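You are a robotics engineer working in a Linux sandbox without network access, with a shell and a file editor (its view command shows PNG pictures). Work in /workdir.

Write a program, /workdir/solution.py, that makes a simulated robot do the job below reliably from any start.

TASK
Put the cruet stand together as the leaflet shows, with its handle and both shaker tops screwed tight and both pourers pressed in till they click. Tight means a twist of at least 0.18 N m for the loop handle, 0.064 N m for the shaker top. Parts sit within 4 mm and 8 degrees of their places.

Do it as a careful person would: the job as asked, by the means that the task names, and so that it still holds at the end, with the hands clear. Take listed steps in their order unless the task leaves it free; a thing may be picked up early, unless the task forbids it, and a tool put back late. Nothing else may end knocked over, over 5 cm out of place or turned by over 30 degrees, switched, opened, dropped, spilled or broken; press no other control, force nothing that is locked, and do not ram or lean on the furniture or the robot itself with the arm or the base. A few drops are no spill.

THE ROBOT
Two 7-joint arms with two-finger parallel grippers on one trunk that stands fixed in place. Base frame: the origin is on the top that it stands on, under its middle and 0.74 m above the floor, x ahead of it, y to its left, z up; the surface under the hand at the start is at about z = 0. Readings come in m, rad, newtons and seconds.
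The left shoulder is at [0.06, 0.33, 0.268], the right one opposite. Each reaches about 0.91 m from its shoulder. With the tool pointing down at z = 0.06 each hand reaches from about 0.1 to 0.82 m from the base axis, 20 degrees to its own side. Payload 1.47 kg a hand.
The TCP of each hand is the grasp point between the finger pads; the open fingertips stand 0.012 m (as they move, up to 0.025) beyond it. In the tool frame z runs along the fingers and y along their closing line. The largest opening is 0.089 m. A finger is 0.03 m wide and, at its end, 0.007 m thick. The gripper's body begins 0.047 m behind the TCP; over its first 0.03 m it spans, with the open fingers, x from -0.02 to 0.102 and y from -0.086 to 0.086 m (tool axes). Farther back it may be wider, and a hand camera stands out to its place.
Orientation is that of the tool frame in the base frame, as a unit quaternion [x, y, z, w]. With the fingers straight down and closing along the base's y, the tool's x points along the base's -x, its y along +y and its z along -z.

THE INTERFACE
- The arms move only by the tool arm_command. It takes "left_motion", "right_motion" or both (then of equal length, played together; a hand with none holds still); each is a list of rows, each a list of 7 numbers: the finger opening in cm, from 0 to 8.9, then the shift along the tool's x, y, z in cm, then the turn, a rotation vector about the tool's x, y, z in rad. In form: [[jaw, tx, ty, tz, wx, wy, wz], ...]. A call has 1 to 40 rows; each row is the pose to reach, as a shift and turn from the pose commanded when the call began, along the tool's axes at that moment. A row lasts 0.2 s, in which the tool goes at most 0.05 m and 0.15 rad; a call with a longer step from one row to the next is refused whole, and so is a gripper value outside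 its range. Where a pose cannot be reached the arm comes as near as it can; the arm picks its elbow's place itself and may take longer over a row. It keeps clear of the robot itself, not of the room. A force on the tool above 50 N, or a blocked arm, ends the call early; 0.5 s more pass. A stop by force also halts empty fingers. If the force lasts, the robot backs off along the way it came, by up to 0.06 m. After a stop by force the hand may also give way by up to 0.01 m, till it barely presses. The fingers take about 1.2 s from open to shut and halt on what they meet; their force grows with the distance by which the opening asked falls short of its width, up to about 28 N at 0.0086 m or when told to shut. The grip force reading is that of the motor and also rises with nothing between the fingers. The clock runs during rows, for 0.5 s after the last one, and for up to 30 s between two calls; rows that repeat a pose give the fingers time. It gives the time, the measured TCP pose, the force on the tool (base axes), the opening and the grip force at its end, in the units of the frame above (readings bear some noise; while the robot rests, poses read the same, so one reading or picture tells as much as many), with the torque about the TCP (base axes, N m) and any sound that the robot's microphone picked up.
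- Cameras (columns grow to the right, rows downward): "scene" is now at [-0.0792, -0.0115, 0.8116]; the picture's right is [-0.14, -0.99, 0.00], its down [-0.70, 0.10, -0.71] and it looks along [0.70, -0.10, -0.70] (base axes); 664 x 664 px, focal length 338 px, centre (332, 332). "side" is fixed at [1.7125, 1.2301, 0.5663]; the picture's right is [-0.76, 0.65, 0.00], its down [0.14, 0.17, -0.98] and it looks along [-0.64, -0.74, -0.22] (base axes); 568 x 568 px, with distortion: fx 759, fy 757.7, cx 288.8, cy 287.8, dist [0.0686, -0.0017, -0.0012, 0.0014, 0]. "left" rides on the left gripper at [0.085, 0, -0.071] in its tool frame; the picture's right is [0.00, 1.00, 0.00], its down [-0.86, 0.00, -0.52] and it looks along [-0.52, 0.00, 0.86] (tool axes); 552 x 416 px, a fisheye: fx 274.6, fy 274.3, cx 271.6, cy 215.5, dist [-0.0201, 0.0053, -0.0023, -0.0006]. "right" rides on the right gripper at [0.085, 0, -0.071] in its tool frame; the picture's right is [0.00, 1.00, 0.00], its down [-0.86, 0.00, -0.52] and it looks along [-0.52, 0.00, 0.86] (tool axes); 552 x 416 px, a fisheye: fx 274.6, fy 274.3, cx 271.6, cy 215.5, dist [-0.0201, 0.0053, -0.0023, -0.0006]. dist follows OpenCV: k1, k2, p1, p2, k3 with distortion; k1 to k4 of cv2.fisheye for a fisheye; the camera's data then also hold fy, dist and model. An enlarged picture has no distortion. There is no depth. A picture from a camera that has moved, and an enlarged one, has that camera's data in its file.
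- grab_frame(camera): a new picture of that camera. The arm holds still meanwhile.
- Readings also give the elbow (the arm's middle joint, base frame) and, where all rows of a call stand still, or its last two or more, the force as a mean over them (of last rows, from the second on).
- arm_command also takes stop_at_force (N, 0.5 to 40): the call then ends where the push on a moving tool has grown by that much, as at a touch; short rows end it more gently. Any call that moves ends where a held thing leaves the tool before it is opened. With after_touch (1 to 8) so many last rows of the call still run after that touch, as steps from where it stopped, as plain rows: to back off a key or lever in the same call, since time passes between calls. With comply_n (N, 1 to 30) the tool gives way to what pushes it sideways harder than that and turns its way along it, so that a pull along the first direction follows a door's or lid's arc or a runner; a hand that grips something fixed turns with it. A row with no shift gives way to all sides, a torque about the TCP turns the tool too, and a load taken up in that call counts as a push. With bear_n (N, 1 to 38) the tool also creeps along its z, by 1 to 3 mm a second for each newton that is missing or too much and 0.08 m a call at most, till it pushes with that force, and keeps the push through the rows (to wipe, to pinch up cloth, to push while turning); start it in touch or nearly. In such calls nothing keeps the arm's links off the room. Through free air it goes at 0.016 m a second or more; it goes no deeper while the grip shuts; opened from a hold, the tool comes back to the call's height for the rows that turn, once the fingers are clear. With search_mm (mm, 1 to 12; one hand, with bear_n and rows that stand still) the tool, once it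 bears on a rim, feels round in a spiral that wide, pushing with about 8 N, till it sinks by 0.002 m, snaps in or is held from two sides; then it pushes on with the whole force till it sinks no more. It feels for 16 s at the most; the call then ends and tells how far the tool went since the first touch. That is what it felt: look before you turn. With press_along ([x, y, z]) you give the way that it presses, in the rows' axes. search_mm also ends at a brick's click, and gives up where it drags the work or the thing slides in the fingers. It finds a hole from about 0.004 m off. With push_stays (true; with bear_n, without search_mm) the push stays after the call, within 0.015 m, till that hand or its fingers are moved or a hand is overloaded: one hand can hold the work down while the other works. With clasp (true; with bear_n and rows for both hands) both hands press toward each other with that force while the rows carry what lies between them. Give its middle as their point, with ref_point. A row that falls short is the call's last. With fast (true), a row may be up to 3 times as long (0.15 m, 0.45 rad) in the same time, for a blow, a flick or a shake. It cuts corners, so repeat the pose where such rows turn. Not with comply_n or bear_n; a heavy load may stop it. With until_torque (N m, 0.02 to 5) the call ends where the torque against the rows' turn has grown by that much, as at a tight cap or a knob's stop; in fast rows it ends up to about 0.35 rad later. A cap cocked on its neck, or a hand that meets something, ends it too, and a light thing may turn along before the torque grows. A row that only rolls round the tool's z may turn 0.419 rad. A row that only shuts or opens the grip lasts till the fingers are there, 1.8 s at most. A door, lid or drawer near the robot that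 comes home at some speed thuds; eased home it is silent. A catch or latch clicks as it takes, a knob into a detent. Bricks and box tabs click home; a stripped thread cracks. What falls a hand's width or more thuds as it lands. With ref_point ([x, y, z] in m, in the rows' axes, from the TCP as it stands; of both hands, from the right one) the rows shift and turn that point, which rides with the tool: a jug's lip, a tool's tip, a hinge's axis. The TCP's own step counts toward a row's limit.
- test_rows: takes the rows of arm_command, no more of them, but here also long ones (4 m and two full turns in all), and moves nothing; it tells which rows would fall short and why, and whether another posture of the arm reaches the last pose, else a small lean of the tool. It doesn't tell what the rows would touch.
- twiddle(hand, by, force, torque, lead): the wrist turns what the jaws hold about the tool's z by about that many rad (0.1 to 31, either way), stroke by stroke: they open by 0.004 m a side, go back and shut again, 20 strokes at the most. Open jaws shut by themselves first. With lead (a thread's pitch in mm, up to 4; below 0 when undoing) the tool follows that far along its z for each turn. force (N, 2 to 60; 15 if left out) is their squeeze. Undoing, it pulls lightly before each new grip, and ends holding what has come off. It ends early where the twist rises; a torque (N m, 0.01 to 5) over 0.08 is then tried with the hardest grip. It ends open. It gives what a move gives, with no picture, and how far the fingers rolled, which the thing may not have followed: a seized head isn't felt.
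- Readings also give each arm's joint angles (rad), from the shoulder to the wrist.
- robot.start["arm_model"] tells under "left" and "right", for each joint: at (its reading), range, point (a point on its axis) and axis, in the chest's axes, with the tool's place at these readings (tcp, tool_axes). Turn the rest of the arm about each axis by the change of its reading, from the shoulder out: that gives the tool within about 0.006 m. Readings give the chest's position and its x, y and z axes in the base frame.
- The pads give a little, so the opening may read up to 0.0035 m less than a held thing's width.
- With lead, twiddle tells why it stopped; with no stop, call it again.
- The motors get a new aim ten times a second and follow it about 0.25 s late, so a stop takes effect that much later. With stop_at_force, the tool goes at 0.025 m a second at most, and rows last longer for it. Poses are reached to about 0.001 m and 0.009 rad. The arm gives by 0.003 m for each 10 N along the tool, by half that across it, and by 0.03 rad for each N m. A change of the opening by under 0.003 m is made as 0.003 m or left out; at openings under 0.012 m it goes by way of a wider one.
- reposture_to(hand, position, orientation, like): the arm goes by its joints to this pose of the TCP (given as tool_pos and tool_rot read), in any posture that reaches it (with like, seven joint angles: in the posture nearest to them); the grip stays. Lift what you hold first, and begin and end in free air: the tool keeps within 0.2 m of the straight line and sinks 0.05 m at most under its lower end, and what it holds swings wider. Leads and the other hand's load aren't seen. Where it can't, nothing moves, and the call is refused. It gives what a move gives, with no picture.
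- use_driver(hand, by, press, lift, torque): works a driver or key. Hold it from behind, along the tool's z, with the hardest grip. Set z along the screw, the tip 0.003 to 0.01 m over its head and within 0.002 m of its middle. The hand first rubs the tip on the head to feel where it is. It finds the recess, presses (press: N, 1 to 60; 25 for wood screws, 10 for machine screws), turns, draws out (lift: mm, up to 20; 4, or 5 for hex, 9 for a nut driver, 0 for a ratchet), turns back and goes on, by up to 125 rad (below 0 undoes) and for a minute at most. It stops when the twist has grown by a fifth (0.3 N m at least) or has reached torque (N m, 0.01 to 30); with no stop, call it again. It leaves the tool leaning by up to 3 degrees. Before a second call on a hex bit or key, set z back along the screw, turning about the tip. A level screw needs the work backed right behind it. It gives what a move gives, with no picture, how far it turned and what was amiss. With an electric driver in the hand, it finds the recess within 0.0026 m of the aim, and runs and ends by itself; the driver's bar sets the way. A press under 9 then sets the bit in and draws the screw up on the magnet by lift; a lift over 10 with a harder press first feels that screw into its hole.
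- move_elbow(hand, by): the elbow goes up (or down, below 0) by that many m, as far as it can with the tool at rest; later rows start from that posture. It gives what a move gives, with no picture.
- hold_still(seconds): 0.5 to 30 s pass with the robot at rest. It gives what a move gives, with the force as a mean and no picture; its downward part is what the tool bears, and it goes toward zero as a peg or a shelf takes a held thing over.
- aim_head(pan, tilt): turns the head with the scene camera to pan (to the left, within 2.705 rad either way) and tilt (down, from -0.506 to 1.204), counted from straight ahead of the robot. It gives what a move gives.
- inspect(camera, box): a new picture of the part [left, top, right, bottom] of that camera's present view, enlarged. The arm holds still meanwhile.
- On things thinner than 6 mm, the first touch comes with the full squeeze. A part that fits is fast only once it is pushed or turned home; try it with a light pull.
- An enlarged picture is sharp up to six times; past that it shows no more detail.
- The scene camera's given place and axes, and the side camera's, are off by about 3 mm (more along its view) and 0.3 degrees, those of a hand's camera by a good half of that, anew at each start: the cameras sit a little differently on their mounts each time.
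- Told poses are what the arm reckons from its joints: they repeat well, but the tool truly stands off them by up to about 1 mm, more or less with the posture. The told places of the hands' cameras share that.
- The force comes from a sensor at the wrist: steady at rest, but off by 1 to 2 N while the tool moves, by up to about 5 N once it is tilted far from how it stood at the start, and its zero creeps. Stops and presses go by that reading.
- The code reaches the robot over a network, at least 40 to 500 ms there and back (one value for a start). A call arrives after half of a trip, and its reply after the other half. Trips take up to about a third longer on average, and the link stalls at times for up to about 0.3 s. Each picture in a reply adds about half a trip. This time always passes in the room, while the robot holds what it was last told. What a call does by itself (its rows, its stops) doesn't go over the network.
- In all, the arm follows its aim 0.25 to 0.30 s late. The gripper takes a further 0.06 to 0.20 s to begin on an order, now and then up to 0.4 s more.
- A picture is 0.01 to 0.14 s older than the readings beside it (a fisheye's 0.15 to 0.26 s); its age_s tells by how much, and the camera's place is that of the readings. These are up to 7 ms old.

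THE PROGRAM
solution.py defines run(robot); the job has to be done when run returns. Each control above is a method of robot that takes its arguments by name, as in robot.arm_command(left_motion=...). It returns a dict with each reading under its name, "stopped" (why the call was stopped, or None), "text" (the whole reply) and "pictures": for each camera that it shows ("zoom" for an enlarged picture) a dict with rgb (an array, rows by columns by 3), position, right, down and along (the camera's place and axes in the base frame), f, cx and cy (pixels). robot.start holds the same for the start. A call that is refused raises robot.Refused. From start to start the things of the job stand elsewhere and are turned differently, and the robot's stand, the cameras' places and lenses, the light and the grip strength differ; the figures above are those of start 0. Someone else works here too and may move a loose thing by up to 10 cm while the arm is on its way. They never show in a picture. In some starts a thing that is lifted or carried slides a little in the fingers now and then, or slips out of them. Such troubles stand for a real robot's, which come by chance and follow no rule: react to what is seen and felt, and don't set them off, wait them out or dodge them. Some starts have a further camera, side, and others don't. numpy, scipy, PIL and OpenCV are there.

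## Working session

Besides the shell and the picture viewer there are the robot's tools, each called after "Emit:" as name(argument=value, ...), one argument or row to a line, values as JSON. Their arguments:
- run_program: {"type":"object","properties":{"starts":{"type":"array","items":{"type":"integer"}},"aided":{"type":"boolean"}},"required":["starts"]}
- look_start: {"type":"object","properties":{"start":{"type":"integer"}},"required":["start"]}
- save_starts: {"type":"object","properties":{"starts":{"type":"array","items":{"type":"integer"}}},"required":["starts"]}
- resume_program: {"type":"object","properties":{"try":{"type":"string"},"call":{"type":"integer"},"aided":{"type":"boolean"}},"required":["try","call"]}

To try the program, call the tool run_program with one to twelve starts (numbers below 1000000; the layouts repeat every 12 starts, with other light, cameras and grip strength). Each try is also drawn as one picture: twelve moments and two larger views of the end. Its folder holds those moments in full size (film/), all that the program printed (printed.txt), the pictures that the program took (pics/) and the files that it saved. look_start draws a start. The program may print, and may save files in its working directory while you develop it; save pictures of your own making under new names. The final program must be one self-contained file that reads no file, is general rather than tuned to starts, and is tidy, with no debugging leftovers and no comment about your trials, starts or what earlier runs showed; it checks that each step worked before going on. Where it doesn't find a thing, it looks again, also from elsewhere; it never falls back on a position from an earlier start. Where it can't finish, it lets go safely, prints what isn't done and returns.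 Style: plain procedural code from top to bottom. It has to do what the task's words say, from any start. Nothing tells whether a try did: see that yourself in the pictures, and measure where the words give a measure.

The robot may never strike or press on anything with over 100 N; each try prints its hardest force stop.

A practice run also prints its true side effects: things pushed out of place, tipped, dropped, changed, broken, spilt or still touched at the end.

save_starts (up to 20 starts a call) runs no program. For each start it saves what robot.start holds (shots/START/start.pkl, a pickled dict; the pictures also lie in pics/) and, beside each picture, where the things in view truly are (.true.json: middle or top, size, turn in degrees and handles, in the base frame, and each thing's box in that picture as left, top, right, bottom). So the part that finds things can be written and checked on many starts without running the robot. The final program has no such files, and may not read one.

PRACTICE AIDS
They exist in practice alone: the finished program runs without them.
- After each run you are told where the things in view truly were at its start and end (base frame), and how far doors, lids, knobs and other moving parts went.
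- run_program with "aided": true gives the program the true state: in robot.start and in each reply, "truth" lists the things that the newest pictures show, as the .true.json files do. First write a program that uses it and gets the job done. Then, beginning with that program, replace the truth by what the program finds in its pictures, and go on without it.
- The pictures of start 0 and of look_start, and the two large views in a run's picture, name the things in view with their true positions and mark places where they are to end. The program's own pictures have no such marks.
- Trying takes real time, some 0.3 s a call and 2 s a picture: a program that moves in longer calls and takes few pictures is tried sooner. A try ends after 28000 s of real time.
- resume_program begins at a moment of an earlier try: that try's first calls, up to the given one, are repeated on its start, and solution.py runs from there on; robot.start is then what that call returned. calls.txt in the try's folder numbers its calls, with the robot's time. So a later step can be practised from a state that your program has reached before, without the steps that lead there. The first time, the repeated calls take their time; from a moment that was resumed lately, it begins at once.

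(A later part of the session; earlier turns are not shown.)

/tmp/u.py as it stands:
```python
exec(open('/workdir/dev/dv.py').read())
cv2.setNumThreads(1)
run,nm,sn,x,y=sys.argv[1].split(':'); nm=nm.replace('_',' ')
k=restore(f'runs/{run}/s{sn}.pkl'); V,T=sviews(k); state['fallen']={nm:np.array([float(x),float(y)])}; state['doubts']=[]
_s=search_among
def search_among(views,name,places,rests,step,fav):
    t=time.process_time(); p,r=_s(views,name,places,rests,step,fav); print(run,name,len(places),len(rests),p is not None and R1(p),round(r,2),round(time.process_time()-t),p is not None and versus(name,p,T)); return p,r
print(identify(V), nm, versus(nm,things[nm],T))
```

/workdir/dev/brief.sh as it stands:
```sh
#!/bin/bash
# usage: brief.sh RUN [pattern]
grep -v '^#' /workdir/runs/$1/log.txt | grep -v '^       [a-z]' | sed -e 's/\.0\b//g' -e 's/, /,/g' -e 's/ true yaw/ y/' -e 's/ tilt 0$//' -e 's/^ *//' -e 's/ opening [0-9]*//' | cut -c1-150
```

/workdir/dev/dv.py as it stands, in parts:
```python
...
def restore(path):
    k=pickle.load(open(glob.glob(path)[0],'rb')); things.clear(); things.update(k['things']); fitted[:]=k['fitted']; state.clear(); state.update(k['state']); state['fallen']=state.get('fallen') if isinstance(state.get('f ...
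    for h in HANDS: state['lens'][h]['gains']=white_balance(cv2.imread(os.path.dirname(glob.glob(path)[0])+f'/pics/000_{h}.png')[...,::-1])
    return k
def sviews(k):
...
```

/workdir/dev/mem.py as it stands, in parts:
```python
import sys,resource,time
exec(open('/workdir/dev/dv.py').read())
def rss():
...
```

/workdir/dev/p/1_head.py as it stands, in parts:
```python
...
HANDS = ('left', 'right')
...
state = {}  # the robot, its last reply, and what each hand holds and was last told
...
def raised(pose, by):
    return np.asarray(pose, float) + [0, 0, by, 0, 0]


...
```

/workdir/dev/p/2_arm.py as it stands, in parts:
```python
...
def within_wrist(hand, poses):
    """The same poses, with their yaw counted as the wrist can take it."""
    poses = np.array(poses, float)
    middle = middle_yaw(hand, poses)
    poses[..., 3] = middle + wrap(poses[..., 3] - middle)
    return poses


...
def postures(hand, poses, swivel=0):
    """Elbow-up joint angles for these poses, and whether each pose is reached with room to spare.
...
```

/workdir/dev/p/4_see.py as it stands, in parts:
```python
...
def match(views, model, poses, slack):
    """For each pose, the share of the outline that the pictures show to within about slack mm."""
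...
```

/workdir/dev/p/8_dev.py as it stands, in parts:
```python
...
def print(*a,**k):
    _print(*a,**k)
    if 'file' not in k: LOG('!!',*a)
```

Emit:
run_program(
  starts=[101,103,106,108,109,110,111,112],
  aided=true,
)

```text
start 101: the program ran to its end; ended at 1048 s after 604 calls; force stops 0; side effects: none; picture: runs/052_start101/film.png
truly, at the start (base frame, m): cruet stand dish middle [0.586, -0.139, 0.044], turned 12.0 degrees; ring carrier middle [0.47, -0.462, 0.038], turned 98.0 degrees; oil cruet middle [0.616, -0.387, 0.059], turned 98.0 degrees; vinegar cruet middle [0.468, 0.095, 0.059], turned 96.0 degrees; salt shaker middle [0.567, 0.106, 0.035], turned 96.0 degrees; pepper shaker middle [0.627, -0.466, 0.035], turned 98.0 degrees; toothpick holder middle [0.657, 0.111, 0.038], turned 96.0 degrees; loop handle middle [0.577, -0.548, 0.052], turned 98.0 degrees; pourer middle [0.673, 0.288, 0.016], turned -13.0 degrees; pourer middle [0.584, 0.257, 0.016], turned -43.0 degrees; shaker top middle [0.468, 0.194, 0.013], turned 83.0 degrees; shaker top middle [0.56, 0.185, 0.013], turned 75.0 degrees; cruet leaflet middle [0.223, -0.038, 0.133], turned 86.0 degrees; right cruet tray middle [0.56, 0.176, 0.008], turned 96.0 degrees; red staff t-shirt middle [0.513, 0.487, 0.044], its own corners (two of the hem, then the upper outer ends) [[0.521, 0.392, 0.005], [0.494, 0.497, 0.002], [0.642, 0.406, 0.012], [0.453, 0.417, 0.001]], the middle of its top edge [0.545, 0.597, 0.005], 12% lying open
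truly, at the end (base frame, m): cruet stand dish middle [0.5, -0.112, 0.044], turned -51.0 degrees; ring carrier middle [0.506, -0.107, 0.04], turned 129.0 degrees; oil cruet middle [0.499, -0.16, 0.061], turned 177.0 degrees; vinegar cruet middle [0.454, -0.104, 0.061], turned 117.0 degrees; salt shaker middle [0.549, -0.132, 0.037], turned -15.0 degrees; pepper shaker middle [0.491, -0.061, 0.037], turned -128.0 degrees; toothpick holder middle [0.538, -0.08, 0.04], turned -154.0 degrees; loop handle middle [0.5, -0.112, 0.122], turned 131.0 degrees; pourer middle [0.499, -0.16, 0.131], turned -126.0 degrees; pourer middle [0.454, -0.104, 0.131], turned -131.0 degrees; shaker top middle [0.549, -0.132, 0.065], turned -129.0 degrees; shaker top middle [0.491, -0.061, 0.065], turned 10.0 degrees; red staff t-shirt middle [0.513, 0.487, 0.044], its own corners (two of the hem, then the upper outer ends) [[0.521, 0.392, 0.005], [0.494, 0.497, 0.002], [0.642, 0.406, 0.012], [0.453, 0.417, 0.001]], the middle of its top edge [0.545, 0.597, 0.005], 12% lying open; left cruet tray middle [0.527, -0.474, 0.01], turned 98.0 degrees
The cruet stand is together.

start 103: the program ran to its end; ended at 1326 s after 680 calls; force stops 0; side effects: none; picture: runs/052_start103/film.png
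truly, at the start (base frame, m): cruet stand dish middle [0.516, 0.134, 0.044], turned 83.0 degrees; ring carrier middle [0.42, -0.179, 0.038], turned 88.0 degrees; oil cruet middle [0.577, -0.13, 0.059], turned 88.0 degrees; vinegar cruet middle [0.397, 0.355, 0.059], turned 90.0 degrees; salt shaker middle [0.497, 0.355, 0.035], turned 90.0 degrees; pepper shaker middle [0.573, -0.21, 0.035], turned 88.0 degrees; toothpick holder middle [0.587, 0.35, 0.038], turned 90.0 degrees; loop handle middle [0.511, -0.283, 0.052], turned 88.0 degrees; pourer middle [0.411, 0.452, 0.016], turned -83.0 degrees; pourer middle [0.496, 0.588, 0.012], turned 29.0 degrees; shaker top middle [0.535, 0.417, 0.013], turned -179.0 degrees; shaker top middle [0.472, 0.435, 0.013], turned 14.0 degrees; right cruet tray middle [0.497, 0.425, 0.008], turned 90.0 degrees; cruet leaflet middle [0.176, -0.006, 0.133], turned 93.0 degrees; left cruet tray middle [0.474, -0.201, 0.01], turned 88.0 degrees
truly, at the end (base frame, m): cruet stand dish middle [0.499, 0.079, 0.044], turned 38.0 degrees; ring carrier middle [0.505, 0.084, 0.04], turned 128.0 degrees; oil cruet middle [0.498, 0.031, 0.061], turned 138.0 degrees; vinegar cruet middle [0.454, 0.089, 0.061], turned 80.0 degrees; salt shaker middle [0.547, 0.058, 0.037], turned -13.0 degrees; pepper shaker middle [0.491, 0.131, 0.037], turned 173.0 degrees; toothpick holder middle [0.539, 0.109, 0.04], turned 149.0 degrees; loop handle middle [0.499, 0.079, 0.122], turned -52.0 degrees; pourer middle [0.498, 0.031, 0.131], turned 146.0 degrees; pourer middle [0.454, 0.089, 0.131], turned -129.0 degrees; shaker top middle [0.491, 0.131, 0.065], turned -33.0 degrees; shaker top middle [0.547, 0.058, 0.065], turned 1.0 degrees; right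 cruet tray middle [0.497, 0.425, 0.008], turned 90.0 degrees; red staff t-shirt middle [0.463, 0.737, 0.044], its own corners (two of the hem, then the upper outer ends) [[0.472, 0.642, 0.005], [0.444, 0.747, 0.002], [0.592, 0.656, 0.012], [0.403, 0.667, 0.001]], the middle of its top edge [0.495, 0.848, 0.005], 12% lying open; left cruet tray middle [0.474, -0.201, 0.01], turned 88.0 degrees
Mishap: the dish does not come down on the table.
Mishap: the fingers did not get hold of the pourer 2.
The cruet stand is together.

start 106: the program ran to its end; ended at 1142 s after 664 calls; force stops 0; side effects: none; picture: runs/052_start106/film.png
truly, at the start (base frame, m): cruet stand dish middle [0.637, -0.096, 0.044], turned 179.0 degrees; ring carrier middle [0.498, -0.452, 0.038], turned 80.0 degrees; oil cruet middle [0.659, -0.424, 0.059], turned 80.0 degrees; vinegar cruet middle [0.456, 0.109, 0.059], turned 87.0 degrees; salt shaker middle [0.556, 0.104, 0.035], turned 87.0 degrees; pepper shaker middle [0.646, -0.503, 0.035], turned 80.0 degrees; toothpick holder middle [0.646, 0.095, 0.038], turned 87.0 degrees; loop handle middle [0.574, -0.566, 0.052], turned 80.0 degrees; pourer middle [0.459, 0.224, 0.016], turned -68.0 degrees; pourer middle [0.51, 0.162, 0.016], turned 151.0 degrees; shaker top middle [0.583, 0.154, 0.013], turned 40.0 degrees; shaker top middle [0.664, 0.19, 0.013], turned 177.0 degrees; cruet leaflet middle [0.232, -0.117, 0.133], turned 92.0 degrees; right cruet tray middle [0.56, 0.174, 0.008], turned 87.0 degrees; red staff t-shirt middle [0.513, 0.487, 0.044], its own corners (two of the hem, then the upper outer ends) [[0.521, 0.392, 0.005], [0.494, 0.497, 0.002], [0.642, 0.406, 0.012], [0.453, 0.417,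 0.001]], the middle of its top edge [0.545, 0.597, 0.005], 12% lying open
truly, at the end (base frame, m): cruet stand dish middle [0.503, -0.101, 0.044], turned -132.0 degrees; ring carrier middle [0.497, -0.095, 0.04], turned -131.0 degrees; oil cruet middle [0.549, -0.094, 0.061], turned 100.0 degrees; vinegar cruet middle [0.502, -0.148, 0.061], turned 57.0 degrees; salt shaker middle [0.514, -0.049, 0.037], turned 65.0 degrees; pepper shaker middle [0.451, -0.119, 0.037], turned -38.0 degrees; toothpick holder middle [0.465, -0.067, 0.04], turned -57.0 degrees; loop handle middle [0.503, -0.101, 0.122], turned -130.0 degrees; pourer middle [0.549, -0.094, 0.131], turned 63.0 degrees; pourer middle [0.502, -0.148, 0.131], turned -132.0 degrees; shaker top middle [0.514, -0.049, 0.065], turned -180.0 degrees; shaker top middle [0.451, -0.119, 0.065], turned 98.0 degrees; red staff t-shirt middle [0.513, 0.487, 0.044], its own corners (two of the hem, then the upper outer ends) [[0.521, 0.392, 0.005], [0.494, 0.497, 0.002], [0.642, 0.406, 0.012], [0.453, 0.417, 0.001]], the middle of its top edge [0.545, 0.597, 0.005], 12% lying open; left cruet tray middle [0.548, -0.481, 0.01], turned 80.0 degrees
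Mishap: the pepper has slipped out of the fingers.
The cruet stand is together.

start 108: the program ran to its end; ended at 1061 s after 609 calls; force stops 0; side effects: none; picture: runs/052_start108/film.png
truly, at the start (base frame, m): cruet stand dish middle [0.567, -0.19, 0.044], turned -154.0 degrees; ring carrier middle [0.497, -0.463, 0.038], turned 78.0 degrees; oil cruet middle [0.66, -0.442, 0.059], turned 78.0 degrees; vinegar cruet middle [0.447, 0.105, 0.059], turned 90.0 degrees; salt shaker middle [0.547, 0.105, 0.035], turned 90.0 degrees; pepper shaker middle [0.643, -0.52, 0.035], turned 78.0 degrees; toothpick holder middle [0.637, 0.1, 0.038], turned 90.0 degrees; loop handle middle [0.568, -0.581, 0.052], turned 78.0 degrees; pourer middle [0.484, 0.172, 0.016], turned -130.0 degrees; pourer middle [0.447, 0.282, 0.016], turned -134.0 degrees; shaker top middle [0.542, 0.334, 0.009], turned -163.0 degrees; shaker top middle [0.647, 0.332, 0.009], turned 12.0 degrees; right cruet tray middle [0.547, 0.175, 0.008], turned 90.0 degrees; cruet leaflet middle [0.222, -0.08, 0.133], turned 88.0 degrees; red staff t-shirt middle [0.512, 0.487, 0.044], its own corners (two of the hem, then the upper outer ends) [[0.521, 0.393, 0.005], [0.493, 0.497, 0.002], [0.642, 0.406, 0.012], [0.453, 0.417, 0.001]], the middle of its top edge [0.545, 0.598, 0.005], 12% lying open
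truly, at the end (base frame, m): cruet stand dish middle [0.504, -0.101, 0.044], turned -130.0 degrees; ring carrier middle [0.497, -0.096, 0.04], turned -131.0 degrees; oil cruet middle [0.551, -0.094, 0.061], turned 99.0 degrees; vinegar cruet middle [0.503, -0.149, 0.061], turned 60.0 degrees; salt shaker middle [0.515, -0.048, 0.037], turned 70.0 degrees; pepper shaker middle [0.452, -0.12, 0.037], turned -31.0 degrees; toothpick holder middle [0.466, -0.068, 0.04], turned 180.0 degrees; loop handle middle [0.504, -0.101, 0.122], turned -130.0 degrees; pourer middle [0.551, -0.094, 0.131], turned 38.0 degrees; pourer middle [0.503, -0.149, 0.131], turned -129.0 degrees; shaker top middle [0.452, -0.12, 0.065], turned 39.0 degrees; shaker top middle [0.515, -0.048, 0.065], turned 92.0 degrees; red staff t-shirt middle [0.512, 0.487, 0.044], its own corners (two of the hem, then the upper outer ends) [[0.521, 0.393, 0.005], [0.493, 0.497, 0.002], [0.642, 0.406, 0.012], [0.453, 0.417, 0.001]], the middle of its top edge [0.545, 0.598, 0.005], 12% lying open; left cruet tray middle [0.546, -0.494, 0.01], turned 78.0 degrees
The cruet stand is together.

start 109: the program ran to its end; ended at 1178 s after 659 calls; force stops 0; side effects: none; picture: runs/052_start109/film.png
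truly, at the start (base frame, m): cruet stand dish middle [0.516, 0.138, 0.044], turned 177.0 degrees; ring carrier middle [0.425, -0.17, 0.038], turned 99.0 degrees; oil cruet middle [0.569, -0.092, 0.059], turned 99.0 degrees; vinegar cruet middle [0.411, 0.348, 0.059], turned 90.0 degrees; salt shaker middle [0.511, 0.349, 0.035], turned 90.0 degrees; pepper shaker middle [0.581, -0.171, 0.035], turned 99.0 degrees; toothpick holder middle [0.601, 0.344, 0.038], turned 90.0 degrees; loop handle middle [0.533, -0.254, 0.052], turned 99.0 degrees; pourer middle [0.417, 0.42, 0.016], turned 71.0 degrees; pourer middle [0.606, 0.579, 0.012], turned 175.0 degrees; shaker top middle [0.495, 0.446, 0.013], turned 137.0 degrees; shaker top middle [0.565, 0.394, 0.013], turned 75.0 degrees; cruet leaflet middle [0.169, 0.005, 0.133], turned 89.0 degrees; left cruet tray middle [0.482, -0.181, 0.01], turned 99.0 degrees
truly, at the end (base frame, m): cruet stand dish middle [0.503, 0.097, 0.044], turned 129.0 degrees; ring carrier middle [0.509, 0.102, 0.04], turned 129.0 degrees; oil cruet middle [0.503, 0.05, 0.061], turned 149.0 degrees; vinegar cruet middle [0.456, 0.107, 0.061], turned 76.0 degrees; salt shaker middle [0.553, 0.077, 0.037], turned -23.0 degrees; pepper shaker middle [0.495, 0.149, 0.037], turned -167.0 degrees; toothpick holder middle [0.542, 0.129, 0.04], turned 177.0 degrees; loop handle middle [0.503, 0.097, 0.122], turned -49.0 degrees; pourer middle [0.503, 0.05, 0.131], turned -77.0 degrees; pourer middle [0.456, 0.107, 0.131], turned -148.0 degrees; shaker top middle [0.553, 0.077, 0.065], turned 154.0 degrees; shaker top middle [0.495, 0.149, 0.065], turned -120.0 degrees; right cruet tray middle [0.511, 0.419, 0.008], turned 90.0 degrees; red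 staff t-shirt middle [0.463, 0.737, 0.044], its own corners (two of the hem, then the upper outer ends) [[0.472, 0.642, 0.005], [0.444, 0.747, 0.002], [0.592, 0.656, 0.012], [0.403, 0.667, 0.001]], the middle of its top edge [0.495, 0.848, 0.005], 12% lying open
Mishap: the dish is not where it should be.
The cruet stand is together.

start 110: the program ran to its end; ended at 1123 s after 606 calls; force stops 0; side effects: none; picture: runs/052_start110/film.png
truly, at the start (base frame, m): cruet stand dish middle [0.638, -0.126, 0.044], turned -172.0 degrees; ring carrier middle [0.466, -0.446, 0.038], turned 86.0 degrees; oil cruet middle [0.624, -0.401, 0.059], turned 86.0 degrees; vinegar cruet middle [0.447, 0.105, 0.059], turned 90.0 degrees; salt shaker middle [0.547, 0.105, 0.035], turned 90.0 degrees; pepper shaker middle [0.619, -0.481, 0.035], turned 86.0 degrees; toothpick holder middle [0.637, 0.1, 0.038], turned 90.0 degrees; loop handle middle [0.554, -0.552, 0.052], turned 86.0 degrees; pourer middle [0.598, 0.222, 0.016], turned -60.0 degrees; pourer middle [0.594, 0.294, 0.017], turned -76.0 degrees; shaker top middle [0.491, 0.182, 0.013], turned -74.0 degrees; shaker top middle [0.505, 0.341, 0.009], turned 60.0 degrees; cruet leaflet middle [0.223, -0.061, 0.133], turned 90.0 degrees; right cruet tray middle [0.547, 0.175, 0.008], turned 90.0 degrees; red staff t-shirt middle [0.513, 0.487, 0.044], its own corners (two of the hem, then the upper outer ends) [[0.521, 0.392, 0.005], [0.494, 0.497, 0.002], [0.642, 0.406, 0.012], [0.453, 0.417, 0.001]], the middle of its top edge [0.545, 0.597, 0.005], 12% lying open
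truly, at the end (base frame, m): cruet stand dish middle [0.504, -0.103, 0.044], turned -111.0 degrees; ring carrier middle [0.496, -0.099, 0.04], turned -112.0 degrees; oil cruet middle [0.546, -0.081, 0.061], turned 125.0 degrees; vinegar cruet middle [0.519, -0.148, 0.061], turned 79.0 degrees; salt shaker middle [0.498, -0.049, 0.037], turned 91.0 degrees; pepper shaker middle [0.462, -0.137, 0.037], turned -37.0 degrees; toothpick holder middle [0.457, -0.083, 0.04], turned -42.0 degrees; loop handle middle [0.504, -0.103, 0.122], turned -111.0 degrees; pourer middle [0.546, -0.081, 0.131], turned 60.0 degrees; pourer middle [0.519, -0.148, 0.131], turned -112.0 degrees; shaker top middle [0.462, -0.137, 0.065], turned -27.0 degrees; shaker top middle [0.498, -0.049, 0.065], turned 171.0 degrees; red staff t-shirt middle [0.513, 0.487, 0.044], its own corners (two of the hem, then the upper outer ends) [[0.521, 0.392, 0.005], [0.494, 0.497, 0.002], [0.642, 0.406, 0.012], [0.453, 0.417, 0.001]], the middle of its top edge [0.545, 0.597, 0.005], 12% lying open; left cruet tray middle [0.519, -0.469, 0.01], turned 86.0 degrees
The cruet stand is together.

start 111: the program ran to its end; ended at 1064 s after 585 calls; force stops 0; side effects: none; picture: runs/052_start111/film.png
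truly, at the start (base frame, m): cruet stand dish middle [0.522, -0.132, 0.044], turned 4.0 degrees; ring carrier middle [0.448, -0.5, 0.038], turned 91.0 degrees; oil cruet middle [0.602, -0.443, 0.059], turned 91.0 degrees; vinegar cruet middle [0.447, 0.105, 0.059], turned 90.0 degrees; salt shaker middle [0.547, 0.105, 0.035], turned 90.0 degrees; pepper shaker middle [0.603, -0.523, 0.035], turned 91.0 degrees; toothpick holder middle [0.637, 0.1, 0.038], turned 90.0 degrees; loop handle middle [0.543, -0.598, 0.052], turned 91.0 degrees; pourer middle [0.543, 0.19, 0.016], turned -87.0 degrees; pourer middle [0.451, 0.175, 0.016], turned 150.0 degrees; shaker top middle [0.599, 0.204, 0.013], turned -80.0 degrees; shaker top middle [0.484, 0.338, 0.009], turned -84.0 degrees; cruet leaflet middle [0.227, -0.126, 0.133], turned 88.0 degrees; right cruet tray middle [0.547, 0.175, 0.008], turned 90.0 degrees
truly, at the end (base frame, m): cruet stand dish middle [0.503, -0.101, 0.044], turned 69.0 degrees; ring carrier middle [0.496, -0.098, 0.04], turned -112.0 degrees; oil cruet middle [0.544, -0.08, 0.061], turned 127.0 degrees; vinegar cruet middle [0.518, -0.145, 0.061], turned 69.0 degrees; salt shaker middle [0.497, -0.049, 0.037], turned 106.0 degrees; pepper shaker middle [0.46, -0.135, 0.037], turned -50.0 degrees; toothpick holder middle [0.456, -0.082, 0.04], turned -162.0 degrees; loop handle middle [0.503, -0.101, 0.122], turned -109.0 degrees; pourer middle [0.544, -0.08, 0.131], turned 60.0 degrees; pourer middle [0.518, -0.145, 0.131], turned -116.0 degrees; shaker top middle [0.46, -0.135, 0.065], turned -157.0 degrees; shaker top middle [0.497, -0.049, 0.065], turned 33.0 degrees; red staff t-shirt middle [0.512, 0.487, 0.044], its own corners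 (two of the hem, then the upper outer ends) [[0.521, 0.393, 0.005], [0.493, 0.497, 0.002], [0.642, 0.406, 0.012], [0.453, 0.417, 0.001]], the middle of its top edge [0.545, 0.598, 0.005], 12% lying open; left cruet tray middle [0.502, -0.519, 0.01], turned 91.0 degrees
The cruet stand is together.

start 112: the program ran to its end; ended at 1054 s after 606 calls; force stops 0; side effects: none; picture: runs/052_start112/film.png
truly, at the start (base frame, m): cruet stand dish middle [0.627, -0.085, 0.044], turned -78.0 degrees; ring carrier middle [0.467, -0.416, 0.038], turned 93.0 degrees; oil cruet middle [0.619, -0.354, 0.059], turned 93.0 degrees; vinegar cruet middle [0.447, 0.105, 0.059], turned 90.0 degrees; salt shaker middle [0.547, 0.105, 0.035], turned 90.0 degrees; pepper shaker middle [0.622, -0.434, 0.035], turned 93.0 degrees; toothpick holder middle [0.637, 0.1, 0.038], turned 90.0 degrees; loop handle middle [0.566, -0.511, 0.052], turned 93.0 degrees; pourer middle [0.485, 0.283, 0.016], turned -39.0 degrees; pourer middle [0.657, 0.176, 0.016], turned 58.0 degrees; shaker top middle [0.592, 0.344, 0.009], turned -152.0 degrees; shaker top middle [0.556, 0.157, 0.013], turned -49.0 degrees; cruet leaflet middle [0.219, -0.264, 0.133], turned 91.0 degrees; right cruet tray middle [0.547, 0.175, 0.008], turned 90.0 degrees; left cruet tray middle [0.522, -0.434, 0.01], turned 93.0 degrees
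truly, at the end (base frame, m): cruet stand dish middle [0.501, -0.102, 0.044], turned -41.0 degrees; ring carrier middle [0.495, -0.097, 0.04], turned -131.0 degrees; oil cruet middle [0.548, -0.095, 0.061], turned 102.0 degrees; vinegar cruet middle [0.501, -0.149, 0.061], turned 58.0 degrees; salt shaker middle [0.512, -0.05, 0.037], turned -16.0 degrees; pepper shaker middle [0.449, -0.121, 0.037], turned -79.0 degrees; toothpick holder middle [0.463, -0.069, 0.04], turned -61.0 degrees; loop handle middle [0.501, -0.102, 0.122], turned -130.0 degrees; pourer middle [0.501, -0.149, 0.131], turned -108.0 degrees; pourer middle [0.548, -0.095, 0.131], turned 58.0 degrees; shaker top middle [0.512, -0.05, 0.065], turned -148.0 degrees; shaker top middle [0.449, -0.121, 0.065], turned -51.0 degrees; red staff t-shirt middle [0.513, 0.487, 0.044], its own corners (two of the hem, then the upper outer ends) [[0.521, 0.392, 0.005], [0.494, 0.497, 0.002], [0.642, 0.406, 0.012], [0.453, 0.417, 0.001]], the middle of its top edge [0.545, 0.597, 0.005], 12% lying open; left cruet tray middle [0.522, -0.434, 0.01], turned 93.0 degrees; cruet leaflet middle [0.219, -0.264, 0.133], turned 91.0 degrees
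The cruet stand is together.
```

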